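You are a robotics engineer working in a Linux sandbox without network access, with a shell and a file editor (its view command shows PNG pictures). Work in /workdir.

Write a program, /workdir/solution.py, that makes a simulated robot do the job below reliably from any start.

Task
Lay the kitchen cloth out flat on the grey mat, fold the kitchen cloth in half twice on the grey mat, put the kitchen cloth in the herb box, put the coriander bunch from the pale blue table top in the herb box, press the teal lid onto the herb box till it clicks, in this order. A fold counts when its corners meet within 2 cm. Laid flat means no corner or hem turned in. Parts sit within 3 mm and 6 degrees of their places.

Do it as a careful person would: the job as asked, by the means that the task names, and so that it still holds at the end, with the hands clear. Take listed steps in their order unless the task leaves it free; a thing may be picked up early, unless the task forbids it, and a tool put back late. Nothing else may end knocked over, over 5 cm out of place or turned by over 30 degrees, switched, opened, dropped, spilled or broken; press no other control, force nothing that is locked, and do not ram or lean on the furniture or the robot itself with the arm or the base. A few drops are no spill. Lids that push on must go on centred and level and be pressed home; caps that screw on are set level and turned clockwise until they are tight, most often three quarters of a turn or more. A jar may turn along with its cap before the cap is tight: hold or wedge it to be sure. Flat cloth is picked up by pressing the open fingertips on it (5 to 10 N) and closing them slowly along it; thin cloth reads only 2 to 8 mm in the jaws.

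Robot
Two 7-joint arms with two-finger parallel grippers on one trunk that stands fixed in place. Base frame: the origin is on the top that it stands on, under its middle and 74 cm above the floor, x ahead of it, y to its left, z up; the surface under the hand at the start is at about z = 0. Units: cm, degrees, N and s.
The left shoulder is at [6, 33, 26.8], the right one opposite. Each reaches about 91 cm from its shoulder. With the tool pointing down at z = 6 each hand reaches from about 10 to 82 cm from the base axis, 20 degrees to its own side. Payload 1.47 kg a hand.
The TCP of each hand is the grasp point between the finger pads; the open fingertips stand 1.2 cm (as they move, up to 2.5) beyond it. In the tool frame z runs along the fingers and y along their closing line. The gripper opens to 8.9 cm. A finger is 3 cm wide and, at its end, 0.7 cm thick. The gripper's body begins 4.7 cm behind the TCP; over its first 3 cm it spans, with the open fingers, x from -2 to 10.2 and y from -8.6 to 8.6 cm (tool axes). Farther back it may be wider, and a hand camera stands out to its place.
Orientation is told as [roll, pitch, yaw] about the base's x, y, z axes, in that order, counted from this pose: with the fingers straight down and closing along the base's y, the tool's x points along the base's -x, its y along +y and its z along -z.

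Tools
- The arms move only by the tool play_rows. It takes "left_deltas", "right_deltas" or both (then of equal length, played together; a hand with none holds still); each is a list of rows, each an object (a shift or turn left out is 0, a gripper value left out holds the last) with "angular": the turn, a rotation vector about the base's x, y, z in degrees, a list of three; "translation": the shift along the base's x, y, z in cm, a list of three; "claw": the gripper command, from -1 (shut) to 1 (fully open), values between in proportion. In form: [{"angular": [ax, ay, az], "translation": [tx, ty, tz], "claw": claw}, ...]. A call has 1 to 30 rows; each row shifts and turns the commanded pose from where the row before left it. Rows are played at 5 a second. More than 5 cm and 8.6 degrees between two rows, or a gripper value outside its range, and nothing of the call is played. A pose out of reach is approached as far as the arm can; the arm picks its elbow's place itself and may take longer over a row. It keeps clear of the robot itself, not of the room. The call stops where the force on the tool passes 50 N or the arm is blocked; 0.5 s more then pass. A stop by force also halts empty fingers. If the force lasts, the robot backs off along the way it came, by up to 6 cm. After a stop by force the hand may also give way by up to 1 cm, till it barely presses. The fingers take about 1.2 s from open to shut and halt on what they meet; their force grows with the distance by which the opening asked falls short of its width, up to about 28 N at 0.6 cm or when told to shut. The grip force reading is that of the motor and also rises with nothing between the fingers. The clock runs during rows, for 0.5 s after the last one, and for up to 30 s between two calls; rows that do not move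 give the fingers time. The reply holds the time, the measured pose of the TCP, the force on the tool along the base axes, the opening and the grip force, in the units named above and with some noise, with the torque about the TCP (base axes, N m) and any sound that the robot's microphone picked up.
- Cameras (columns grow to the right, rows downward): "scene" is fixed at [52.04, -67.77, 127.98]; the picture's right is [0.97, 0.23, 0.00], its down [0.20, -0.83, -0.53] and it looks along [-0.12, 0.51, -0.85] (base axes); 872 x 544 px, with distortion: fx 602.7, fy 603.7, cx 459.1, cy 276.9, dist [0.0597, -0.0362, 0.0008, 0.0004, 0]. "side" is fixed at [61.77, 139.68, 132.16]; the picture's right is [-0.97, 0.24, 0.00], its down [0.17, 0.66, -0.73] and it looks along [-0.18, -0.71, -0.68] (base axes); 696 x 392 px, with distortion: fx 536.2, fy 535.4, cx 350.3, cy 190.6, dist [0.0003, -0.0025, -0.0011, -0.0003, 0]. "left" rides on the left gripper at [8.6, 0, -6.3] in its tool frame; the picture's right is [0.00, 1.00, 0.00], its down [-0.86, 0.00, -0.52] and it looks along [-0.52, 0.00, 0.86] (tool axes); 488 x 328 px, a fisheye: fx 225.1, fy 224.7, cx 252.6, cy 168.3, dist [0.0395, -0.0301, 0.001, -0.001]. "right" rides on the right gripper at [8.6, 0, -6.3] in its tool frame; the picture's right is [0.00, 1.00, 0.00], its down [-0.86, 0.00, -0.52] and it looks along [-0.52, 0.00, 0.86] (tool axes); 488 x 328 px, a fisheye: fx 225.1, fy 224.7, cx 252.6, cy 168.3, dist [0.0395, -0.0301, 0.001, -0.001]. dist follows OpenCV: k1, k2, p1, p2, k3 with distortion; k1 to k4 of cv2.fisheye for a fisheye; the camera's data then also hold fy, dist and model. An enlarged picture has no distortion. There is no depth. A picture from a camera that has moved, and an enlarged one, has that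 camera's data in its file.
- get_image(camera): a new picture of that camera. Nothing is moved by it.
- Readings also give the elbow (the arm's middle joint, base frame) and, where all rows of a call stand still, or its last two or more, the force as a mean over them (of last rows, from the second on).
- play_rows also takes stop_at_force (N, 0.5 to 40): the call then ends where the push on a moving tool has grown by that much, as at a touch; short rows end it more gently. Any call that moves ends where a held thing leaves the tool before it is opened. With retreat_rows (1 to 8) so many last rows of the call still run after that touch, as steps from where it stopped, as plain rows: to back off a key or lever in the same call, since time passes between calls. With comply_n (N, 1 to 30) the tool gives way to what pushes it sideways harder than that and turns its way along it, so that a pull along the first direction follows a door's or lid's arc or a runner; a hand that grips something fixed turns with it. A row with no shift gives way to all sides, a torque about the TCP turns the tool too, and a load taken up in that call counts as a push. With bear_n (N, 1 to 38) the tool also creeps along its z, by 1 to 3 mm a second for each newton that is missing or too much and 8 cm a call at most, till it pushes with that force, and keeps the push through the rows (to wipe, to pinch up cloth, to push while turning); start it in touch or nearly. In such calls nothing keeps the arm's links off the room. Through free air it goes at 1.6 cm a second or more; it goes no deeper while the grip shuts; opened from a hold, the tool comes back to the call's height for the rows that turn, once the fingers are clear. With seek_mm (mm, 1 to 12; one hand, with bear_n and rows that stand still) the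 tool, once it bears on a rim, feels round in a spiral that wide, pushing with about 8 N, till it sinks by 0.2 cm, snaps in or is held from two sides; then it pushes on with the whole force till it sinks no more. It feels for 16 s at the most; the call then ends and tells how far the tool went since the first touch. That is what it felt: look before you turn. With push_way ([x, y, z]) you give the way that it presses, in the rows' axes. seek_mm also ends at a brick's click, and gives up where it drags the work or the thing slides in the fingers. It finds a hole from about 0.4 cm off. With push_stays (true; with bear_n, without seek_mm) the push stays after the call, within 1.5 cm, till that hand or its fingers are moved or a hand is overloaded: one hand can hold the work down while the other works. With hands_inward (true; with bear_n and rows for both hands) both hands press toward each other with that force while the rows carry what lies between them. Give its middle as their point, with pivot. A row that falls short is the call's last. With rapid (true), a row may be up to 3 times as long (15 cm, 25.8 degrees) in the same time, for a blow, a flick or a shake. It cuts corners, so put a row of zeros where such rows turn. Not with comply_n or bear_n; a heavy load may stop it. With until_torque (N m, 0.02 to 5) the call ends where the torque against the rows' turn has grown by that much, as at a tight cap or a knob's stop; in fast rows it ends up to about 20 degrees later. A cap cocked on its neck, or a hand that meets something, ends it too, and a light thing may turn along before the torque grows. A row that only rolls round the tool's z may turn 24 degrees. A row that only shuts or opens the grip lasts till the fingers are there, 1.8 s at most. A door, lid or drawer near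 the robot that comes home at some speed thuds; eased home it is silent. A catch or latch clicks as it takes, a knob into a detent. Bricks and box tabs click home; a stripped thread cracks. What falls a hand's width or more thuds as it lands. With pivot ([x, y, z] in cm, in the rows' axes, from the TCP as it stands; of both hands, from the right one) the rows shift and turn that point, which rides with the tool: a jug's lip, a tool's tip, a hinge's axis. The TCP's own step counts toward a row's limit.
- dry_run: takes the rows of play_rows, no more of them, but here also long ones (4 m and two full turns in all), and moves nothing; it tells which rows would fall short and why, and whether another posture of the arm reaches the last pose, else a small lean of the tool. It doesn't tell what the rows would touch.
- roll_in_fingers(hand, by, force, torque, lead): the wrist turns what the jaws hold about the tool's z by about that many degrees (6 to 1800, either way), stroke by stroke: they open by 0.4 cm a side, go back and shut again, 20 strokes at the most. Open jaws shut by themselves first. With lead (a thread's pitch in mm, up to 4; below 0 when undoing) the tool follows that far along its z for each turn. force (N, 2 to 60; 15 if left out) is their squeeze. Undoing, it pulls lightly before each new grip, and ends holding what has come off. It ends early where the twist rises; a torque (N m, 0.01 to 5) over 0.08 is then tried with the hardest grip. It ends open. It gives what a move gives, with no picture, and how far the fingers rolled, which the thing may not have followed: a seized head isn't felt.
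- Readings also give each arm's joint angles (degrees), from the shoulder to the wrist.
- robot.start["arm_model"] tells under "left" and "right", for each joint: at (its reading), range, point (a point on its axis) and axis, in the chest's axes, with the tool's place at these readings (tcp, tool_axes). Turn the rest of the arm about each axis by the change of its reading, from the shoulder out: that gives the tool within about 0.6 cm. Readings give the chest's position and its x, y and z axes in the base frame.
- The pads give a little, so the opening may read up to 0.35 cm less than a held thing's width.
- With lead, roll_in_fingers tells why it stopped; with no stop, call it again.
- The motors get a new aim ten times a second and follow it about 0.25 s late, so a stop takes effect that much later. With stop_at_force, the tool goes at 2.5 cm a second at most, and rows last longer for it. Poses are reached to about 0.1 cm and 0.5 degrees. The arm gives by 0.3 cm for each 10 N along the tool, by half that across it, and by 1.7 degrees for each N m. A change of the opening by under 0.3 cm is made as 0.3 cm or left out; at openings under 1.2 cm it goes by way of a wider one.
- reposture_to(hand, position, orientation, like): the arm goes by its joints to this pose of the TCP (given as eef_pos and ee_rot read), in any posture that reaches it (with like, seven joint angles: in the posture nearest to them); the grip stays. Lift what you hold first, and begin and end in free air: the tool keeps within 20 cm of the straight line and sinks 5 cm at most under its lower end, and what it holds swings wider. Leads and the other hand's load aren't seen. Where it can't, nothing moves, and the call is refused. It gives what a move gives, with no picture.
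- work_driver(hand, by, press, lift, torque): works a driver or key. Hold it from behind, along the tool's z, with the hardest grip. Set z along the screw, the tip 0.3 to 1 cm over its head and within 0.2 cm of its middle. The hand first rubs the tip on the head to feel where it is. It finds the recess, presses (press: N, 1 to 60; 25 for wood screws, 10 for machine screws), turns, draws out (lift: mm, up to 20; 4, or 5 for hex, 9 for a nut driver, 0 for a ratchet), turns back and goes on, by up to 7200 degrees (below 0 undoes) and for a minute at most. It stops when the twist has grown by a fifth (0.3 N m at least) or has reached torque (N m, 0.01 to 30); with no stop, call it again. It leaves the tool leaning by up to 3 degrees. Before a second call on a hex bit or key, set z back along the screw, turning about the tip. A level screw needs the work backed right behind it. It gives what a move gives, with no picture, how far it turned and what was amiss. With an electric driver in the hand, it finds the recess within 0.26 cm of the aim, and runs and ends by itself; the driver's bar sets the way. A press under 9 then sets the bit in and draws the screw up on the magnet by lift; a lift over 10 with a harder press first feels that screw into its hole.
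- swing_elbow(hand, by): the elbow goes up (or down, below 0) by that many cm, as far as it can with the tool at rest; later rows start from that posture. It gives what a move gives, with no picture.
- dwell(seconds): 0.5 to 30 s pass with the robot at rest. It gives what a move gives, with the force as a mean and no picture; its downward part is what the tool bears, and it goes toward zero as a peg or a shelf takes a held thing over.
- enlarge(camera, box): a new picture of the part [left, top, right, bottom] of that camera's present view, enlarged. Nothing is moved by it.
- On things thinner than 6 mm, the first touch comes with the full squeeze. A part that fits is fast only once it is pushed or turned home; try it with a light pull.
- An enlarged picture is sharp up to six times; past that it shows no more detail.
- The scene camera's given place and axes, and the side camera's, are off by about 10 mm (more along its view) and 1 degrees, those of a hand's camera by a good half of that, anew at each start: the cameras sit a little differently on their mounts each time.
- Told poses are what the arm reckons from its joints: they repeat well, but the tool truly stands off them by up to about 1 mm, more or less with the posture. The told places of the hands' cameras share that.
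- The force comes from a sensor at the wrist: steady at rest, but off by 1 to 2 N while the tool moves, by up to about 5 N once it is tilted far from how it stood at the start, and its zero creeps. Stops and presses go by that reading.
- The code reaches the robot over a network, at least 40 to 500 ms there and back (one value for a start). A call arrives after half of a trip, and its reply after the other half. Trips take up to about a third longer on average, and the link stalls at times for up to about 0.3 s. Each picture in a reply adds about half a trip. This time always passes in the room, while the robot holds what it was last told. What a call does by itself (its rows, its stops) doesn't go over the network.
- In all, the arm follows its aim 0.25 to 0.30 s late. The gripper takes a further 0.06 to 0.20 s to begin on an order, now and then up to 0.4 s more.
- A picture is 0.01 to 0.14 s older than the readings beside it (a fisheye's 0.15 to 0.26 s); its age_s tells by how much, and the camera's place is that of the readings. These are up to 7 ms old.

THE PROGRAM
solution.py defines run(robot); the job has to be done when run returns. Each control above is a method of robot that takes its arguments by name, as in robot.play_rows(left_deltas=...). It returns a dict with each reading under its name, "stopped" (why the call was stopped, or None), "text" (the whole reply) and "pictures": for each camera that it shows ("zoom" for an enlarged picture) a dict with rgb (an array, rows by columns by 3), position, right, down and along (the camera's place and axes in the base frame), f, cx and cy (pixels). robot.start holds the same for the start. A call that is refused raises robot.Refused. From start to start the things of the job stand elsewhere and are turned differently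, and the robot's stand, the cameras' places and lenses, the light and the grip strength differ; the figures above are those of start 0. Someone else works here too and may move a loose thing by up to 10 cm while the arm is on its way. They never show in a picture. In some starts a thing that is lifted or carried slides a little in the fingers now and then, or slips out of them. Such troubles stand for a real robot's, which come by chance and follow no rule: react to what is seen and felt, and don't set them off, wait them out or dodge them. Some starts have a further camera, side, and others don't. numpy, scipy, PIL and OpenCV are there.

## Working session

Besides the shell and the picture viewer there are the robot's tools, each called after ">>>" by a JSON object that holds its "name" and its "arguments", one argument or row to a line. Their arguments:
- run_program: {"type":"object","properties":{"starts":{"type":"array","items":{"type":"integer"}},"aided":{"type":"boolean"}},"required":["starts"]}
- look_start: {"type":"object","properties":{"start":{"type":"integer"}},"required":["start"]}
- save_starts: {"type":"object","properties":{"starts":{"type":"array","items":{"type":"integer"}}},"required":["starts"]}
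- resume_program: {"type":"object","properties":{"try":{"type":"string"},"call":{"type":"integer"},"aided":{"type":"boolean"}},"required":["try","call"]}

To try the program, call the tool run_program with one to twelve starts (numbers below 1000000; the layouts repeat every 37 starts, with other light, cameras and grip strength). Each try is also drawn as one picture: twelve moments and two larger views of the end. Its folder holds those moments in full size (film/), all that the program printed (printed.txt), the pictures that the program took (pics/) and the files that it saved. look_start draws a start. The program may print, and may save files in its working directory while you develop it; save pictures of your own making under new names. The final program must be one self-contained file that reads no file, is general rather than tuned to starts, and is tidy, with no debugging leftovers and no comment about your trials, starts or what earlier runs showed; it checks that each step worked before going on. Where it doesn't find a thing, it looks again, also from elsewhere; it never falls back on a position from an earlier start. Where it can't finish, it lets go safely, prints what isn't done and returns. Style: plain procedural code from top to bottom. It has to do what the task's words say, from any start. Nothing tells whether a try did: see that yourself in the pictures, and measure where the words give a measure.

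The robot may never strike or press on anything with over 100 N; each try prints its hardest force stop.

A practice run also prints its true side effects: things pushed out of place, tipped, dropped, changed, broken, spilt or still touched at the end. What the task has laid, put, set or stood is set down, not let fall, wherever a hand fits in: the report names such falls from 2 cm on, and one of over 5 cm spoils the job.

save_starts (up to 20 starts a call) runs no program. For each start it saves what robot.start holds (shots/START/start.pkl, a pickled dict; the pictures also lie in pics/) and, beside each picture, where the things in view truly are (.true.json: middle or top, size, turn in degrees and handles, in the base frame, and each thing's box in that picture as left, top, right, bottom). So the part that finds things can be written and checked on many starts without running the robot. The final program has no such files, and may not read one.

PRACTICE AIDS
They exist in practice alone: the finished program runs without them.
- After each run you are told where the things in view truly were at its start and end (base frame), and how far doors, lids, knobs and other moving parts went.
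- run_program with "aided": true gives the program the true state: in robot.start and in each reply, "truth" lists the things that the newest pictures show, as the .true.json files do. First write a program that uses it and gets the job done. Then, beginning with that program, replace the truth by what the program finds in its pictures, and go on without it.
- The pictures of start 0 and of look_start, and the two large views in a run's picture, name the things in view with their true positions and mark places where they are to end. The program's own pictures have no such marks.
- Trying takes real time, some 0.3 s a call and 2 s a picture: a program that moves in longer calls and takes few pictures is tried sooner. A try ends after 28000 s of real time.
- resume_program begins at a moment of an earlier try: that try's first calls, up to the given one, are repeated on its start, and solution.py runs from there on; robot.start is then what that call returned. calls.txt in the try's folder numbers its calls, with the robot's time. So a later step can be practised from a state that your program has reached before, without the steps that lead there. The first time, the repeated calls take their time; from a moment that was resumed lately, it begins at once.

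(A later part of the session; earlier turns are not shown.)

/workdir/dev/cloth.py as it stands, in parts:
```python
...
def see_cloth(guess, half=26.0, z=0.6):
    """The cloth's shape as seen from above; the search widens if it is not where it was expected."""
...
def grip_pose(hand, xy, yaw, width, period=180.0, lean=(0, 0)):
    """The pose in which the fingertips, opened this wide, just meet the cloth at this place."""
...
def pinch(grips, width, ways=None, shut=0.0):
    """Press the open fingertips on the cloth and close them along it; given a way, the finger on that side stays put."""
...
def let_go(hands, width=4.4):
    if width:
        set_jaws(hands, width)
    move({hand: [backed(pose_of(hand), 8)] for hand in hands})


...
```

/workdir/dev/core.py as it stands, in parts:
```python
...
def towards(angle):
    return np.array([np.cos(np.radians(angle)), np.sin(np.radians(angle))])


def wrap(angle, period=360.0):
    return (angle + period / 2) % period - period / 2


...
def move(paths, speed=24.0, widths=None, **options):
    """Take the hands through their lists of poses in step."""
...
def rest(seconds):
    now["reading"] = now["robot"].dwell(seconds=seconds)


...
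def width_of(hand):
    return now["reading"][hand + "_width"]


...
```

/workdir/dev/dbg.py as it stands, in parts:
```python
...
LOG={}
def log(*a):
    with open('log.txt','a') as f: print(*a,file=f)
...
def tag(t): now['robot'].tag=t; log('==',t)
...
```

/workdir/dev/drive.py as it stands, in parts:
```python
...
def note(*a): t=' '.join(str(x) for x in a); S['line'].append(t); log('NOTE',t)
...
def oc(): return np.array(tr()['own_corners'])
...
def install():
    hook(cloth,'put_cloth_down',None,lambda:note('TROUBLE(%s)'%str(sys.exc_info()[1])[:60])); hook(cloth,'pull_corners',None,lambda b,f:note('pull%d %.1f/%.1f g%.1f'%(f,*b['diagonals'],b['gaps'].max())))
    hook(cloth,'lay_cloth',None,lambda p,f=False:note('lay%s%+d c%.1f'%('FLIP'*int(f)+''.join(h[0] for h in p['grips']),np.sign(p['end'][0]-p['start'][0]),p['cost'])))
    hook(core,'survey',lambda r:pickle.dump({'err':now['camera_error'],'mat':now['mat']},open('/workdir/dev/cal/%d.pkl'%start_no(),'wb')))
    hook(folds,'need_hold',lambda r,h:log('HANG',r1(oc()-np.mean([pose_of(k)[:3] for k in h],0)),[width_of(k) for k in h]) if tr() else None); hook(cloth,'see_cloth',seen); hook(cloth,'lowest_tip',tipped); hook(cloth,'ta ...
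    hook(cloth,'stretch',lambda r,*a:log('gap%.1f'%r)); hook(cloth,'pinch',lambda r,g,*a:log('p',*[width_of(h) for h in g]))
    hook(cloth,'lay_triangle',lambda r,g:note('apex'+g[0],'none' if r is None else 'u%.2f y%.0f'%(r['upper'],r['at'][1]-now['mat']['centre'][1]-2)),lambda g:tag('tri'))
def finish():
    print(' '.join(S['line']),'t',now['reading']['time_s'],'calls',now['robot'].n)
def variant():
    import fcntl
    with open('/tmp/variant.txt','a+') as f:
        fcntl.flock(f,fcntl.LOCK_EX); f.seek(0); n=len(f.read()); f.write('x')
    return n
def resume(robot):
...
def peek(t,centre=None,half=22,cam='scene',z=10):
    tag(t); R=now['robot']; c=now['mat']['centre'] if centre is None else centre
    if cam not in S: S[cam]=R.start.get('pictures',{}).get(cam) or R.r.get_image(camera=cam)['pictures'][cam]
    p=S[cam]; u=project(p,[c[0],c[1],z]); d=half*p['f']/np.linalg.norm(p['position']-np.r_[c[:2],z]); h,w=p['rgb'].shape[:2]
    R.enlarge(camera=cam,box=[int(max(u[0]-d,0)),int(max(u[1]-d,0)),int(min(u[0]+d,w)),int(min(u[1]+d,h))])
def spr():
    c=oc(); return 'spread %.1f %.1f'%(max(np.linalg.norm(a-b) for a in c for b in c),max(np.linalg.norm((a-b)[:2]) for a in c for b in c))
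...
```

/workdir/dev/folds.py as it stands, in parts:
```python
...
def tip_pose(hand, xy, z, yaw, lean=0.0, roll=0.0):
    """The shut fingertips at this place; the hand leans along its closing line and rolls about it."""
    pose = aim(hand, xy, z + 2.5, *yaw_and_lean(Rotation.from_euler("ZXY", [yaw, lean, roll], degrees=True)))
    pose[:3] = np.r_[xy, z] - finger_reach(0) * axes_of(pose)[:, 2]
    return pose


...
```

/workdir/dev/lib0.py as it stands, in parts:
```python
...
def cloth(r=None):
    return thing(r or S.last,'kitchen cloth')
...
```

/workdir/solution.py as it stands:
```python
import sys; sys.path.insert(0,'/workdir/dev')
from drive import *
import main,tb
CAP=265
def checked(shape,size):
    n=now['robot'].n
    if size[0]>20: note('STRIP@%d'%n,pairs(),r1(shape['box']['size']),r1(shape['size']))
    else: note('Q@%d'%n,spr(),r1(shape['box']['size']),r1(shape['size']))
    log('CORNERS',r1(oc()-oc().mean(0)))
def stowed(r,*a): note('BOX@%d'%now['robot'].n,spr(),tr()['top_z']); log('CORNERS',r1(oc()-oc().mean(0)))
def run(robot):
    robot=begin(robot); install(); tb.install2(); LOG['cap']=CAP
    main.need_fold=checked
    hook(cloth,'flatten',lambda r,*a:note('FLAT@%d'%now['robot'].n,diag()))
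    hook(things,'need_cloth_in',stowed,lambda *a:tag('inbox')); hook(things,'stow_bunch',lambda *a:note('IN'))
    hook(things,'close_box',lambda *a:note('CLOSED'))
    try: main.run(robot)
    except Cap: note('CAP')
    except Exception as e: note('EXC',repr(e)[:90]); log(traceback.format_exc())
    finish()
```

```bash
cd /workdir/runs; cat > ../dev/fold2log.py <<'EOF'
import re,sys,glob,numpy as np
for d in sorted(glob.glob(f'/workdir/runs/{sys.argv[1]}_start*')):
    L=open(d+'/log.txt').read().split('\n')
    I=[i for i,l in enumerate(L) if l.startswith('NOTE STRIP')]
    if not I: continue
    last=None; print(d.split('/')[-1],[l for l in L[:I[0]] if l.startswith('SEEN')][-1].split('diag')[1][13:35])
    for l in L[I[0]:]:
        if l.startswith('NOTE Q'): break
        if l[:1].isdigit(): n=l.split()[0]; h=''
        if re.match(r'\s+l n',l): h=' '.join(re.findall(r'\[.*?\]',l)[:2])+' '+re.search(r' w[\d.]+',l).group()
        if l.strip().startswith('cloth'):
            c=np.array(eval(l[l.index('[['):l.index(']]')+2]))
            if last is None or np.abs(c-last).max()>0.6:
                print(' ',n,h,' '.join('%.1f,%.1f,%.1f'%tuple(p) for p in c))
            last=c
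EOF
python3 ../dev/fold2log.py 134; cd ../dev; python3 - <<'EOF'
import cv2,glob,numpy as np,re
ims=[]
for d in sorted(glob.glob('/workdir/runs/134_start*')):
    n=0
    for l in open(d+'/log.txt'):
        if l.startswith('SEEN'): n=int(l.split()[1])
        if l.startswith('NOTE Q'): ims.append(np.vstack([cv2.resize(cv2.imread(d+'/shape%02d.png'%k),(270,270),interpolation=cv2.INTER_AREA) for k in (n-1,n)])); break
cv2.imwrite('/tmp/m.png',np.hstack(ims))
EOF
```

```text
134_start1  [39.9, 8.0] 89.5 (0.5
  124 [44.1, 7.9, 5.2] [0, 0, 180]  w8.85 33.8,-8.3,0.7 33.9,-7.9,0.6 34.0,24.6,0.8 34.1,24.0,0.9
  127 [44.4, 7.9, 3.0] [0, 1, 179]  w0.39 36.4,-5.8,1.0 36.7,-5.7,0.6 36.8,22.0,0.8 36.9,21.5,0.9
  128 [42.2, -6.9, 20.4] [32, 21, -167]  w0.39 39.2,-12.1,3.3 41.3,-11.6,2.9 40.9,-9.9,2.4 40.4,-9.4,3.0
  129  39.2,-11.4,3.2 41.3,-10.9,2.8 40.9,-9.2,2.4 40.3,-8.8,2.9
  130 [42.5, 25.7, 3.2] [53, 16, -160]  w0.39 38.7,8.6,1.3 41.0,8.2,1.0 40.4,8.1,0.4 39.1,9.2,0.5
134_start11  [39.9, 18.0] 90.3 (0.
  197 [44.2, 18.0, 5.3] [0, 0, -180]  w8.87 34.0,1.6,0.6 34.1,1.6,0.4 33.7,34.1,0.4 33.7,33.8,0.6
  200 [44.6, 17.9, 3.0] [0, 0, -180]  w0.41 37.0,3.9,0.5 37.1,3.9,0.4 37.9,32.2,0.4 37.9,31.9,0.6
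  201 [42.1, 3.3, 20.6] [32, 21, -167]  w0.41 39.5,-0.8,3.3 39.6,1.1,3.4 41.7,4.0,2.6 40.8,4.9,3.2
  203 [42.5, 35.8, 3.2] [53, 16, -160]  w0.41 39.6,18.6,1.0 40.5,20.2,0.4 39.9,20.1,0.5 39.2,21.4,0.4
134_start15  [40.2, 38.1] 90.8 (0.
  132 [44.4, 38.1, 5.2] [0, 0, -179]  w8.88 34.0,21.8,0.4 34.2,22.0,1.0 34.0,54.1,0.8 34.0,54.1,0.4
  135 [44.6, 38.2, 3.0] [0, 0, -179]  w0.68 36.8,23.8,0.4 36.9,24.1,1.1 36.8,52.2,0.7 36.8,52.2,0.4
  136 [42.3, 23.2, 20.6] [32, 21, -167]  w0.64 41.1,20.5,2.4 40.2,19.3,3.2 39.3,22.6,2.8 40.0,21.6,2.5
  138 [42.5, 55.8, 3.2] [53, 16, -160]  w0.64 41.1,37.7,0.5 40.6,38.3,1.3 38.9,39.0,0.4 39.6,38.5,0.5
134_start2  [39.9, 18.1] 90.1 (0.
  161 [44.2, 18.0, 5.2] [0, 0, -180]  w8.83 33.9,1.9,0.4 34.3,2.4,1.6 33.9,34.7,1.0 34.0,34.5,0.4
  164 [44.2, 18.1, 3.0] [0, 1, -180]  w0.61 36.6,4.1,0.4 36.9,4.8,1.5 36.5,31.7,2.0 36.3,32.2,0.4
  165 [42.2, 3.4, 20.6] [32, 21, -167]  w0.48 43.0,-0.2,1.9 40.8,-2.0,3.9 39.1,2.5,3.2 43.7,1.6,2.1
  166  42.8,1.0,1.8 40.8,-1.3,3.8 39.1,2.8,3.2 43.1,2.7,2.1
  167 [42.4, 35.9, 3.3] [53, 16, -160]  w0.48 44.1,17.6,0.5 41.1,18.9,1.7 41.1,19.8,0.4 44.8,18.3,0.4
134_start4  [39.8, 8.1] 90.0 (0.5
  112 [44.1, 8.0, 5.2] [0, 0, 180]  w8.88 33.9,-8.5,0.5 34.0,-8.0,0.4 34.0,24.7,0.4 34.1,24.0,0.6
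  115 [44.3, 8.0, 3.0] [0, 0, -180]  w0.64 36.4,-6.0,0.6 36.3,-5.8,0.4 36.7,22.3,0.4 36.7,21.5,0.6
  116 [42.2, -6.7, 20.4] [33, 21, -167]  w0.48 38.8,-10.5,3.6 40.6,-10.8,3.1 44.0,-9.2,1.0 40.5,-8.5,3.0
  118 [42.4, 25.8, 3.2] [52, 16, -160]  w0.44 38.7,9.1,0.4 41.0,8.7,0.8 45.0,7.4,0.8 40.7,10.1,0.4
134_start7  [40.0, 18.0] 89.7 (0.
  150 [44.4, 17.9, 5.2] [0, 0, 180]  w8.88 34.0,2.1,1.0 34.2,1.8,0.4 33.9,34.5,0.4 33.9,34.1,0.6
  153 [44.5, 17.9, 3.0] [0, 0, 180]  w1.08 36.8,4.2,1.1 36.8,3.7,0.4 36.8,32.4,0.4 36.8,32.1,0.6
  154 [42.3, 3.2, 20.4] [33, 21, -167]  w1.08 38.7,-0.9,2.3 40.0,0.5,1.5 40.1,0.4,2.0 39.2,1.4,2.8
  155  38.6,0.5,2.1 40.1,2.0,1.5 40.1,1.8,1.9 39.3,2.6,2.8
  156 [42.4, 35.7, 3.2] [52, 16, -160]  w1.08 38.6,17.4,1.3 39.8,17.0,0.4 40.0,17.8,0.6 39.0,19.0,0.4
134_start9  [40.1, 18.0] 90.5 (0.
  102 [44.4, 18.0, 5.2] [0, 0, -179]  w8.88 34.4,1.5,1.0 34.2,1.6,0.9 33.9,34.2,0.4 34.1,33.4,0.6
  105 [44.6, 18.1, 2.9] [0, 0, -180]  w0.49 36.7,4.4,1.0 36.5,4.1,1.1 37.1,32.2,0.4 37.1,31.3,0.6
  106 [42.1, 3.0, 20.7] [33, 22, -167]  w0.49 38.9,-0.7,3.8 43.3,0.4,2.2 38.9,1.2,3.0 38.9,2.5,3.8
  107  39.1,-1.2,3.8 43.4,0.2,2.2 38.9,0.6,3.0 38.7,1.7,3.7
  108 [42.4, 35.7, 3.3] [53, 16, -160]  w0.43 38.9,18.9,0.8 43.9,17.8,1.2 39.3,18.5,0.5 38.9,20.1,0.4
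```

View /tmp/m.png

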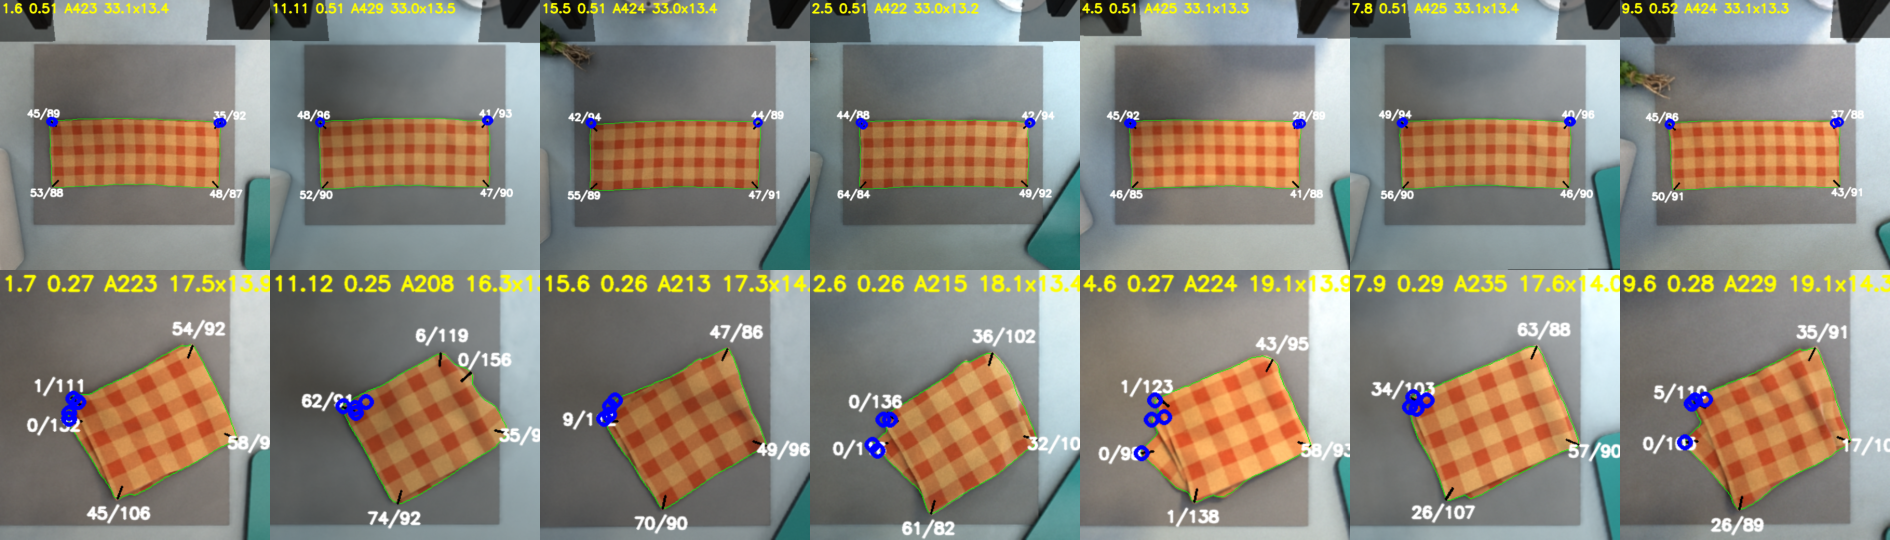

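```bash
cd /workdir/dev; cat > e_fold.py <<'EOF'
import sys; sys.path.insert(0,'/workdir/dev')
from drive import *
def rel(): c=oc(); return ' '.join('%.1f,%.1f,%.1f'%tuple(p) for p in c-c.mean(0))
def fold(box,d,roll):
    turn=wrap(box['angle']-90,180); place=box['centre']-(box['size'][1]/2-d)*towards(turn)
    start=now['mat']['centre']+[-2,-16]
    cloth.pinch({'left':grip_pose('left',place,turn-180,FULL_WIDTH,360)},FULL_WIDTH); note('w',width_of('left'))
    move({'left':[tip_pose('left',place,20,turn-180,0,roll),tip_pose('left',start,19,-180,30,roll)]},speed=10); rest(1)
    note('w',width_of('left'),'hang',rel(),'z%.1f'%oc()[:,2].mean()); peek('h',start,14,z=10)
    slope=((1,16.6,30),(22,13.4,30),(28.5,4.5,35),(32,1.8,50))
    move({'left':[tip_pose('left',start+[0,run],z,-180,lean,roll) for run,z,lean in slope]},speed=14)
    let_go(['left'],2.0)
V=[(2.2,-25),(3.6,-15),(6.4,0)]
def run(robot):
    m=resume(robot); LOG['cap']=30; v=V[variant()%len(V)]; note(v)
    try:
        sh=cloth.see_cloth(m); fold(sh['box'],*v); tag('h'); sh=cloth.see_cloth(m+[0,8],17); note(spr(),rel())
    except Cap: note('CAP')
    except Exception as e: note('EXC',repr(e)[:90]); log(traceback.format_exc())
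    finish()
EOF
cp e_fold.py ../solution.py; rm -f /tmp/variant.txt
```

```text
(no output)
```

>>> {"name": "resume_program", "arguments": {
  "try": "134_start9",
  "call": 101,
  "aided": true
}}

```text
start 9: the program ran to its end; ended at 251 s after 18 calls; force stops 0; side effects: none; picture: runs/135_start9/film.png
truly, at the start (base frame, cm): kitchen cloth middle [25.0, 53.6, 1.9], its own corners [[19.8, 44.8, 0.2], [29.0, 45.3, 0.1], [27.1, 59.6, 0.1], [12.7, 56.3, 1.7]], 26% lying open; grey mat top [36.4, 18.0, 0.3], turned -90.0 degrees; herb box top [46.3, -16.2, 0.4], turned 164.0 degrees; coriander bunch middle [25.2, -6.4, 1.7], turned 72.0 degrees; herb box middle [46.3, -16.2, 3.5], turned 164.0 degrees; herb box lid middle [58.2, 55.1, 1.8], turned 113.0 degrees; rack post middle [40.4, -35.0, 10.1], turned -90.0 degrees; rack post middle [34.4, -35.0, 10.1], turned -90.0 degrees
truly, at the end (base frame, cm): kitchen cloth middle [35.3, 27.7, 0.8], its own corners [[26.4, 24.7, 1.1], [26.8, 22.8, 1.4], [26.5, 22.7, 0.4], [26.5, 25.5, 0.4]], 27% lying open; grey mat top [36.4, 18.0, 0.3], turned -90.0 degrees; herb box top [46.3, -16.2, 0.4], turned 164.0 degrees; coriander bunch middle [24.9, -6.6, 1.7], turned 74.0 degrees; herb box middle [46.3, -16.2, 3.5], turned 164.0 degrees; herb box lid middle [58.2, 55.1, 1.8], turned 113.0 degrees; rack post middle [34.4, -35.0, 10.1], turned -90.0 degrees; rack post middle [40.4, -35.0, 10.1], turned -90.0 degrees; rack post middle [28.4, -35.0, 10.1], turned -90.0 degrees; rack post middle [22.4, -35.0, 10.1], turned -90.0 degrees; post holder middle [31.4, -35.0, 1.8], turned -90.0 degrees; yellow basket middle [33.4, -49.5, 3.1], turned 0.0 degrees
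(2.2, -25) [0.52] w 0.49 w 0.49 hang -1.3,-1.8,1.6 -0.6,-1.5,-0.6 0.4,1.0,-1.3 1.4,2.4,0.4 z8.0 [0.27] spread 2.9 2.8 -0.2,0.8,0.3 0.2,-1.1,0.6 -0.1,-1.2,-0.4 -0.1,1.6,-0.4 t 250.6 calls 15
```

>>> {"name": "resume_program", "arguments": {
  "try": "134_start9",
  "call": 101,
  "aided": true
}}

```text
start 9: the program ran to its end; ended at 251 s after 18 calls; force stops 0; side effects: none; picture: runs/136_start9/film.png
truly, at the start (base frame, cm): kitchen cloth middle [25.0, 53.6, 1.9], its own corners [[19.8, 44.8, 0.2], [29.0, 45.3, 0.1], [27.1, 59.6, 0.1], [12.7, 56.3, 1.7]], 26% lying open; grey mat top [36.4, 18.0, 0.3], turned -90.0 degrees; herb box top [46.3, -16.2, 0.4], turned 164.0 degrees; coriander bunch middle [25.2, -6.4, 1.7], turned 72.0 degrees; herb box middle [46.3, -16.2, 3.5], turned 164.0 degrees; herb box lid middle [58.2, 55.1, 1.8], turned 113.0 degrees; rack post middle [40.4, -35.0, 10.1], turned -90.0 degrees; rack post middle [34.4, -35.0, 10.1], turned -90.0 degrees
truly, at the end (base frame, cm): kitchen cloth middle [35.5, 28.6, 1.1], its own corners [[27.2, 23.7, 0.9], [28.4, 21.9, 1.4], [28.4, 22.3, 0.4], [29.3, 25.6, 0.4]], 27% lying open; grey mat top [36.4, 18.0, 0.3], turned -90.0 degrees; herb box top [46.3, -16.2, 0.4], turned 164.0 degrees; coriander bunch middle [24.9, -6.6, 1.7], turned 74.0 degrees; herb box middle [46.3, -16.2, 3.5], turned 164.0 degrees; herb box lid middle [58.2, 55.1, 1.8], turned 113.0 degrees; rack post middle [34.4, -35.0, 10.1], turned -90.0 degrees; rack post middle [40.4, -35.0, 10.1], turned -90.0 degrees; rack post middle [28.4, -35.0, 10.1], turned -90.0 degrees; rack post middle [22.4, -35.0, 10.1], turned -90.0 degrees; post holder middle [31.4, -35.0, 1.8], turned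 -90.0 degrees; yellow basket middle [33.4, -49.5, 3.1], turned 0.0 degrees
(3.6, -15) [0.52] w 0.43 w 0.43 hang -1.2,-1.2,1.5 -0.1,-1.0,-0.9 0.3,1.1,-1.2 0.8,1.1,0.5 z7.3 [0.27] spread 3.9 3.8 -1.1,0.3,0.1 0.1,-1.5,0.6 0.1,-1.1,-0.4 1.0,2.2,-0.4 t 250.3 calls 15
```

>>> {"name": "resume_program", "arguments": {
  "try": "134_start9",
  "call": 101,
  "aided": true
}}

```text
start 9: the program ran to its end; ended at 246 s after 18 calls; force stops 0; side effects: none; picture: runs/137_start9/film.png
truly, at the start (base frame, cm): kitchen cloth middle [25.0, 53.6, 1.9], its own corners [[19.8, 44.8, 0.2], [29.0, 45.3, 0.1], [27.1, 59.6, 0.1], [12.7, 56.3, 1.7]], 26% lying open; grey mat top [36.4, 18.0, 0.3], turned -90.0 degrees; herb box top [46.3, -16.2, 0.4], turned 164.0 degrees; coriander bunch middle [25.2, -6.4, 1.7], turned 72.0 degrees; herb box middle [46.3, -16.2, 3.5], turned 164.0 degrees; herb box lid middle [58.2, 55.1, 1.8], turned 113.0 degrees; rack post middle [40.4, -35.0, 10.1], turned -90.0 degrees; rack post middle [34.4, -35.0, 10.1], turned -90.0 degrees
truly, at the end (base frame, cm): kitchen cloth middle [34.5, 31.4, 1.0], its own corners [[28.5, 23.2, 0.4], [28.6, 25.1, 0.7], [28.9, 24.8, 0.4], [29.0, 26.6, 0.4]], 25% lying open; grey mat top [36.4, 18.0, 0.3], turned -90.0 degrees; herb box top [46.3, -16.2, 0.4], turned 164.0 degrees; coriander bunch middle [24.9, -6.6, 1.7], turned 74.0 degrees; herb box middle [46.3, -16.2, 3.5], turned 164.0 degrees; herb box lid middle [58.2, 55.1, 1.8], turned 113.0 degrees; rack post middle [34.4, -35.0, 10.1], turned -90.0 degrees; rack post middle [40.4, -35.0, 10.1], turned -90.0 degrees; rack post middle [28.4, -35.0, 10.1], turned -90.0 degrees; rack post middle [22.4, -35.0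, 10.1], turned -90.0 degrees; post holder middle [31.4, -35.0, 1.8], turned -90.0 degrees; yellow basket middle [33.4, -49.5, 3.1], turned 0.0 degrees
(6.4, 0) [0.52] w 0.36 w 0.36 hang -0.5,-1.0,0.5 0.1,-0.6,-0.1 0.1,0.6,-0.5 0.4,0.9,0.2 z6.5 [0.25] spread 3.4 3.4 -0.2,-1.7,-0.1 -0.1,0.2,0.2 0.1,-0.1,-0.1 0.2,1.7,-0.1 t 246.1 calls 15
```

```bash
cd /workdir/dev; python3 show.py 135+136+137 h 6 310
```

```text
(no output)
```

View /tmp/m.png

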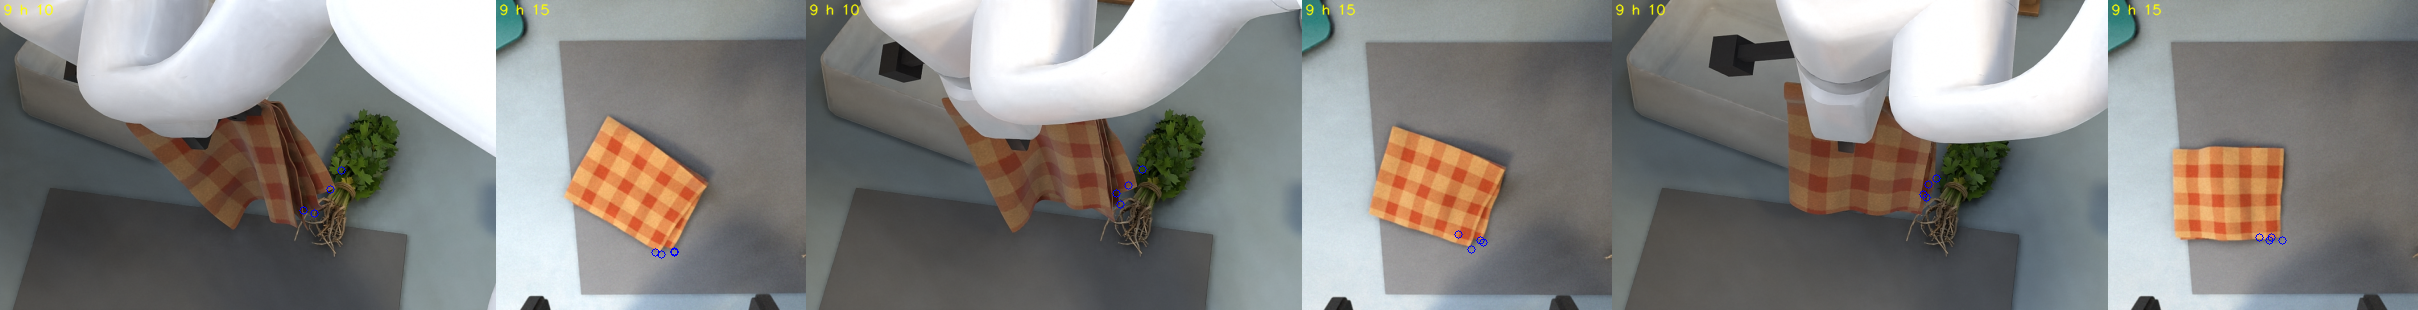

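```bash
cd /workdir/dev; python3 - <<'EOF'
s=open('e_fold.py').read()
a=s.index('def fold('); b=s.index('def run')
s=s[:a]+'''def fold(box,slope):
    turn=wrap(box['angle']-90,180); place=box['centre']
    start=now['mat']['centre']+[2,-16]
    cloth.pinch({'left':grip_pose('left',place,turn-180,FULL_WIDTH,360)},FULL_WIDTH); note('w',width_of('left'))
    move({'left':[tip_pose('left',place,17,turn-180),tip_pose('left',start,16,-180,slope[0][2])]},speed=10); rest(1)
    note('w',width_of('left'),'hang',rel(),'z%.1f'%oc()[:,2].mean())
    move({'left':[tip_pose('left',start+[0,run],z,-180,lean) for run,z,lean in slope[:2]]},speed=14); note('|',rel(),r1(oc().mean(0)[1:]-[start[1],0]))
    move({'left':[tip_pose('left',start+[0,run],z,-180,lean) for run,z,lean in slope[2:]]},speed=14); note('|',rel(),r1(oc().mean(0)[1:]-[start[1],0]))
    let_go(['left'],2.0)
V=[((1,13.3,30),(20,10.3,30),(28,4,35),(32,1.8,50)),((1,13.3,0),(18,10.3,0),(27,4,0),(31,1.3,0)),((1,13.3,45),(17,9.5,45),(26,4,50),(32,2,55))]
'''+s[b:].replace("fold(sh['box'],*v)","fold(sh['box'],v)").replace("; note(v)","")
open('e_fold.py','w').write(s)
EOF
cp e_fold.py ../solution.py; rm -f /tmp/variant.txt
```

```text
(no output)
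```

>>> {"name": "resume_program", "arguments": {
  "try": "134_start9",
  "call": 101,
  "aided": true
}}

```text
start 9: the program ran to its end; ended at 250 s after 17 calls; force stops 0; side effects: none; picture: runs/138_start9/film.png
truly, at the start (base frame, cm): kitchen cloth middle [25.0, 53.6, 1.9], its own corners [[19.8, 44.8, 0.2], [29.0, 45.3, 0.1], [27.1, 59.6, 0.1], [12.7, 56.3, 1.7]], 26% lying open; grey mat top [36.4, 18.0, 0.3], turned -90.0 degrees; herb box top [46.3, -16.2, 0.4], turned 164.0 degrees; coriander bunch middle [25.2, -6.4, 1.7], turned 72.0 degrees; herb box middle [46.3, -16.2, 3.5], turned 164.0 degrees; herb box lid middle [58.2, 55.1, 1.8], turned 113.0 degrees; rack post middle [40.4, -35.0, 10.1], turned -90.0 degrees; rack post middle [34.4, -35.0, 10.1], turned -90.0 degrees
truly, at the end (base frame, cm): kitchen cloth middle [38.0, 29.4, 0.7], its own corners [[31.4, 22.0, 1.2], [31.8, 21.5, 1.2], [32.5, 21.4, 0.4], [32.2, 22.9, 0.4]], 27% lying open; grey mat top [36.4, 18.0, 0.3], turned -90.0 degrees; herb box top [46.3, -16.2, 0.4], turned 164.0 degrees; coriander bunch middle [24.9, -6.6, 1.7], turned 74.0 degrees; herb box middle [46.3, -16.2, 3.5], turned 164.0 degrees; herb box lid middle [58.2, 55.1, 1.8], turned 113.0 degrees; rack post middle [34.4, -35.0, 10.1], turned -90.0 degrees; rack post middle [40.4, -35.0, 10.1], turned -90.0 degrees; rack post middle [28.4, -35.0, 10.1], turned -90.0 degrees; rack post middle [22.4, -35.0, 10.1], turned -90.0 degrees; post holder middle [31.4, -35.0, 1.8], turned -90.0 degrees; yellow basket middle [33.4, -49.5, 3.1], turned 0.0 degrees
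[0.52] w 0.59 w 0.53 hang -0.6,-0.8,0.3 -0.2,-0.6,-0.2 0.5,0.4,-0.6 0.4,0.9,0.5 z3.1 | -0.6,0.0,0.3 -0.2,-0.5,0.3 0.5,-0.6,-0.3 0.4,1.0,-0.3 [14.9, 0.7] | -0.6,0.0,0.4 -0.2,-0.5,0.4 0.5,-0.6,-0.4 0.2,0.9,-0.4 [20.0, 0.8] [0.27] spread 1.7 1.5 -0.6,0.0,0.4 -0.2,-0.5,0.4 0.5,-0.6,-0.4 0.2,0.9,-0.4 t 250.2 calls 15
```

>>> {"name": "resume_program", "arguments": {
  "try": "134_start9",
  "call": 101,
  "aided": true
}}

```text
start 9: the program ran to its end; ended at 249 s after 17 calls; force stops 0; side effects: none; picture: runs/139_start9/film.png
truly, at the start (base frame, cm): kitchen cloth middle [25.0, 53.6, 1.9], its own corners [[19.8, 44.8, 0.2], [29.0, 45.3, 0.1], [27.1, 59.6, 0.1], [12.7, 56.3, 1.7]], 26% lying open; grey mat top [36.4, 18.0, 0.3], turned -90.0 degrees; herb box top [46.3, -16.2, 0.4], turned 164.0 degrees; coriander bunch middle [25.2, -6.4, 1.7], turned 72.0 degrees; herb box middle [46.3, -16.2, 3.5], turned 164.0 degrees; herb box lid middle [58.2, 55.1, 1.8], turned 113.0 degrees; rack post middle [40.4, -35.0, 10.1], turned -90.0 degrees; rack post middle [34.4, -35.0, 10.1], turned -90.0 degrees
truly, at the end (base frame, cm): kitchen cloth middle [38.1, 28.7, 0.7], its own corners [[32.1, 20.9, 1.4], [32.3, 20.7, 1.4], [32.6, 20.6, 0.6], [32.5, 21.7, 0.4]], 26% lying open; grey mat top [36.4, 18.0, 0.3], turned -90.0 degrees; herb box top [46.3, -16.2, 0.4], turned 164.0 degrees; coriander bunch middle [24.9, -6.6, 1.7], turned 74.0 degrees; herb box middle [46.3, -16.2, 3.5], turned 164.0 degrees; herb box lid middle [58.2, 55.1, 1.8], turned 113.0 degrees; rack post middle [34.4, -35.0, 10.1], turned -90.0 degrees; rack post middle [40.4, -35.0, 10.1], turned -90.0 degrees; rack post middle [28.4, -35.0, 10.1],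 turned -90.0 degrees; rack post middle [22.4, -35.0, 10.1], turned -90.0 degrees; post holder middle [31.4, -35.0, 1.8], turned -90.0 degrees; yellow basket middle [33.4, -49.5, 3.1], turned 0.0 degrees
[0.52] w 0.43 w 0.43 hang -0.4,-1.0,0.2 -0.0,-0.5,-0.2 0.2,0.7,-0.5 0.3,0.9,0.4 z3.6 | -0.4,-0.3,0.4 -0.2,-0.5,0.3 0.2,-0.4,-0.3 0.4,1.0,-0.3 [13.7, 0.7] | -0.3,-0.1,0.5 -0.1,-0.3,0.4 0.2,-0.3,-0.4 0.1,0.8,-0.5 [19.0, 0.9] [0.26] spread 1.4 1.1 -0.3,-0.1,0.4 -0.1,-0.3,0.4 0.2,-0.4,-0.3 0.1,0.7,-0.5 t 249.2 calls 15
```

>>> {"name": "resume_program", "arguments": {
  "try": "134_start9",
  "call": 101,
  "aided": true
}}

```text
start 9: the program ran to its end; ended at 246 s after 17 calls; force stops 0; side effects: none; picture: runs/140_start9/film.png
truly, at the start (base frame, cm): kitchen cloth middle [25.0, 53.6, 1.9], its own corners [[19.8, 44.8, 0.2], [29.0, 45.3, 0.1], [27.1, 59.6, 0.1], [12.7, 56.3, 1.7]], 26% lying open; grey mat top [36.4, 18.0, 0.3], turned -90.0 degrees; herb box top [46.3, -16.2, 0.4], turned 164.0 degrees; coriander bunch middle [25.2, -6.4, 1.7], turned 72.0 degrees; herb box middle [46.3, -16.2, 3.5], turned 164.0 degrees; herb box lid middle [58.2, 55.1, 1.8], turned 113.0 degrees; rack post middle [40.4, -35.0, 10.1], turned -90.0 degrees; rack post middle [34.4, -35.0, 10.1], turned -90.0 degrees
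truly, at the end (base frame, cm): kitchen cloth middle [37.9, 29.8, 0.7], its own corners [[31.4, 22.6, 1.3], [32.0, 22.0, 1.4], [32.1, 21.8, 0.6], [32.3, 22.8, 0.4]], 27% lying open; grey mat top [36.4, 18.0, 0.3], turned -90.0 degrees; herb box top [46.3, -16.2, 0.4], turned 164.0 degrees; coriander bunch middle [24.9, -6.6, 1.7], turned 74.0 degrees; herb box middle [46.3, -16.2, 3.5], turned 164.0 degrees; herb box lid middle [58.2, 55.1, 1.8], turned 113.0 degrees; rack post middle [34.4, -35.0, 10.1], turned -90.0 degrees; rack post middle [40.4, -35.0, 10.1], turned -90.0 degrees; rack post middle [28.4, -35.0, 10.1], turned -90.0 degrees; rack post middle [22.4, -35.0, 10.1], turned -90.0 degrees; post holder middle [31.4, -35.0, 1.8], turned -90.0 degrees; yellow basket middle [33.4, -49.5, 3.1], turned 0.0 degrees
[0.52] w 0.4 w 0.36 hang -0.4,-0.8,0.6 0.1,-0.6,-0.2 0.0,0.6,-0.5 0.3,0.8,0.1 z3.5 | -0.5,0.3,0.3 -0.0,-0.3,0.4 0.2,-0.5,-0.3 0.4,0.4,-0.5 [11.2, 0.9] | -0.6,0.3,0.4 0.1,-0.4,0.5 0.2,-0.5,-0.3 0.3,0.5,-0.5 [20.3, 0.9] [0.27] spread 1.3 1.1 -0.6,0.3,0.4 0.1,-0.3,0.5 0.2,-0.5,-0.3 0.3,0.5,-0.5 t 245.7 calls 15
```

```bash
cd /workdir/runs; for s in 6 9; do grep -B3 -A1 -E "STOP .*(blocked|force on)" 134_start$s/log.txt | cut -c1-260 | head -12; done; grep -E "^     r n" 134_start6/log.txt | awk '{print $NF}' | tr -d e | sort -n | head -20 | tr '\n' ' '; echo; grep -E "^     r n" 134_start9/log.txt | tail -22 | cut -c1-130; grep -B12 "NOTE TROUBLE(the arms" 134_start{0,2}/log.txt | grep -v cloth | cut -c1-170
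```

```text
     cloth [[41.0, 18.8, 34.5], [42.3, 21.4, 58.6], [48.3, 20.7, 30.4], [38.5, 28.6, 19.4]] 0.15 top58.6
200 play_rows w943 t429.8 
     r n7 [36.8, 30.0, 20.2] [21, 88, -54] F[-1.4, 1.0, 2.1] w8.87 g0.0 q[174, -91, -94, 107, 17, 4, -110] e26.01
     STOP stopped in row 7 (right hand): the arm was blocked (forearm on something outside); the commanded pose is now the measured one
     the right forearm leant on something, up to 39 N | hardest press of base, trunk or arm so far: 33 N | stops so far: 1
26.0 26.01 26.01 26.1 26.68 29.09 40.9 43.11 43.49 43.51 43.51 43.59 43.59 43.59 44.2 44.99 45.1 45.2 45.41 45.41 
     r n14 [31.9, 12.0, 55.9] [0, 40, -90] F[0.0, 1.2, 0.8] w0.26 g24.2 q[65, -10, -13, 88, 23, 70, -40] e56.5
     r n9 [28.0, 11.9, 57.0] [0, 40, -90] F[0.3, 0.9, 0.3] w0.26 g23.9 q[66, -13, -9, 90, 20, 70, -35] e56.5
     r n5 [35.0, 12.0, 57.0] [0, 40, -90] F[0.1, 1.1, 0.6] w0.26 g23.8 q[62, -4, -14, 80, 25, 74, -42] e56.4
     r n6 [42.0, 11.9, 57.0] [0, 40, -90] F[-0.4, 1.0, 0.6] w0.26 g23.2 q[56, 7, -19, 66, 34, 81, -50] e55.2
     r n6 [38.4, 12.0, 53.7] [0, 40, -90] F[-0.3, 0.4, 1.0] w0.26 g23.5 q[60, -2, -16, 83, 28, 72, -48] e56.3
     r n5 [28.1, 11.9, 57.1] [-28, 30, -137] F[-0.1, 0.9, 0.4] w0.26 g23.3 q[66, -13, -9, 90, 20, 70, 5] e56.51
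     r n5 [35.0, 12.0, 57.0] [-29, 29, -138] F[0.1, 1.2, 0.6] w0.26 g23.9 q[62, -4, -15, 80, 26, 74, -3] e56.38
     r n6 [41.9, 11.9, 57.0] [-29, 30, -138] F[-0.2, 1.3, 0.4] w0.26 g24.3 q[56, 8, -19, 66, 34, 82, -10] e55.2
     r n7 [37.7, 12.0, 54.2] [-28, 30, -137] F[-0.3, 0.4, 0.6] w0.26 g24.0 q[60, -3, -15, 83, 28, 72, -8] e56.3
     r n14 [32.0, -0.2, 44.5] [0, 35, -90] F[-0.1, 1.3, 1.2] w0.26 g23.8 q[61, -30, -16, 120, 18, 64, -49] e54.59
     r n1 [32.0, -0.2, 44.5] [0, 35, -90] F[-0.2, 1.2, 0.9] w8.88 g0.1 q[61, -30, -16, 120, 18, 64, -49] e54.59
     r n2 [32.0, -4.8, 51.0] [0, 35, -90] F[-0.2, 1.1, 0.3] w8.88 g0.1 q[60, -32, -18, 110, 16, 77, -48] e54.19
     r n9 [40.5, -2.3, 28.8] [0, 88, -75] F[0.1, 2.3, 0.6] w8.88 g0.1 q[111, -42, -91, 135, 59, 57, -128] e48.61
     r n10 [39.9, 0.9, 25.1] [-2, 88, -77] F[0.2, 2.2, 1.3] w8.88 g0.0 q[120, -45, -96, 136, 62, 50, -134] e46.99
     r n7 [36.5, 13.5, 24.6] [-2, 88, -77] F[0.0, 1.7, 1.1] w8.88 g0.1 q[145, -52, -98, 129, 76, 33, -144] e44.19
     r n1 [36.5, 13.5, 24.6] [4, 88, -71] F[0.0, 1.8, 1.2] w0.2 g23.8 q[145, -52, -98, 129, 76, 33, -144] e44.19
     r n13 [32.0, 11.9, 56.1] [0, 40, -90] F[-0.1, 1.2, 0.7] w0.2 g23.6 q[80, -10, -26, 87, 20, 70, -38] e56.49
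     r n19 [42.5, 18.1, 5.1] [0, 0, -90] F[-0.2, -0.3, 0.9] w0.2 g24.2 q[69, 44, -19, 86, 17, 52, -46] e44.6
     r n1 [42.5, 18.0, 5.0] [0, 0, -90] F[-0.2, -0.3, 0.7] w4.46 g0.0 q[69, 44, -19, 86, 17, 52, -46] e44.6
     r n2 [42.4, 17.9, 13.1] [0, 0, -90] F[-0.1, 0.3, -0.1] w4.46 g0.1 q[71, 37, -22, 84, 15, 62, -45] e47.21
     r n12 [36.0, -18.0, 33.0] [0, 0, 180] F[-0.1, -0.2, 0.1] w8.88 g0.0 q[66, -33, -29, 126, -16, 84, 43] e53.8
     r n24 [40.4, -2.3, 28.9] [15, 88, -60] F[-0.3, 2.4, 1.0] w8.88 g0.1 q[112, -95, -87, 140, -13, 34, -77] e24.71
134_start0/log.txt-90 play_rows w414 t197.5 
134_start0/log.txt-     l n2 [17.4, 17.6, 27.1] [0, 0, 135] F[0.0, -0.7, -0.3] w0.32 g27.8 q[11, -69, 24, 152, 22, 95, -23] e41.68
134_start0/log.txt-     r n2 [17.5, -1.4, 27.0] [0, 0, -135] F[0.0, 0.1, 0.2] w0.32 g5.5 q[44, -30, 21, 136, 11, 73, 15] e54.7
134_start0/log.txt-HANG [[-0.1, -16.5, -19.9], [0.3, -10.0, -3.4], [-1.8, 11.3, -0.2], [-4.1, 13.6, -18.8]] [0.32, 0.32]
134_start0/log.txt-91 play_rows w416 t198.4 
134_start0/log.txt-     l n1 [17.4, 18.0, 27.0] [0, 0, 135] F[0.4, -1.3, 0.4] w0.32 g28.3 q[11, -69, 24, 152, 22, 95, -23] e41.6
134_start0/log.txt-     r n1 [17.3, -1.9, 27.0] [0, 0, -135] F[-0.1, 0.9, 0.2] w0.32 g5.2 q[44, -31, 21, 137, 11, 73, 15] e54.39
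134_start0/log.txt-HANG [[-1.7, -16.4, -20.2], [0.2, -10.4, -3.4], [-1.7, 11.8, -0.2], [-4.4, 14.2, -18.8]] [0.32, 0.32]
134_start0/log.txt-gap19.5
134_start0/log.txt:NOTE TROUBLE(the arms are in each other's way)
--
134_start2/log.txt-176 play_rows w829 t395.2 
134_start2/log.txt-     l n3 [40.3, 31.6, 1.8] [0, 0, -147] F[-0.5, -0.7, 5.2] w8.93 g0.1 q[-65, 9, 63, 155, -23, 22, 52] e55.29
134_start2/log.txt-177 play_rows w832 t396.3 bear_n=10
134_start2/log.txt-     l n2 [40.4, 31.5, 1.6] [1, 0, -147] F[0.1, -1.9, 7.5] w8.96 g1.7 q[-64, 10, 62, 155, -24, 22, 52] e55.2
134_start2/log.txt-178 play_rows w841 t398.7 bear_n=10
134_start2/log.txt-     l n7 [43.0, 27.8, 2.8] [0, 0, -147] F[2.1, -1.2, 13.9] w3.07 g5.9 q[-55, 13, 59, 148, -26, 27, 60] e54.69
134_start2/log.txt-HANG [[1.5, -11.3, -2.3], [-1.3, -9.7, -0.8], [-1.5, -9.0, -2.4], [2.1, -10.7, -2.4]] [3.07]
134_start2/log.txt-p 3.07
134_start2/log.txt:NOTE TROUBLE(the arms are in each other's way)
```

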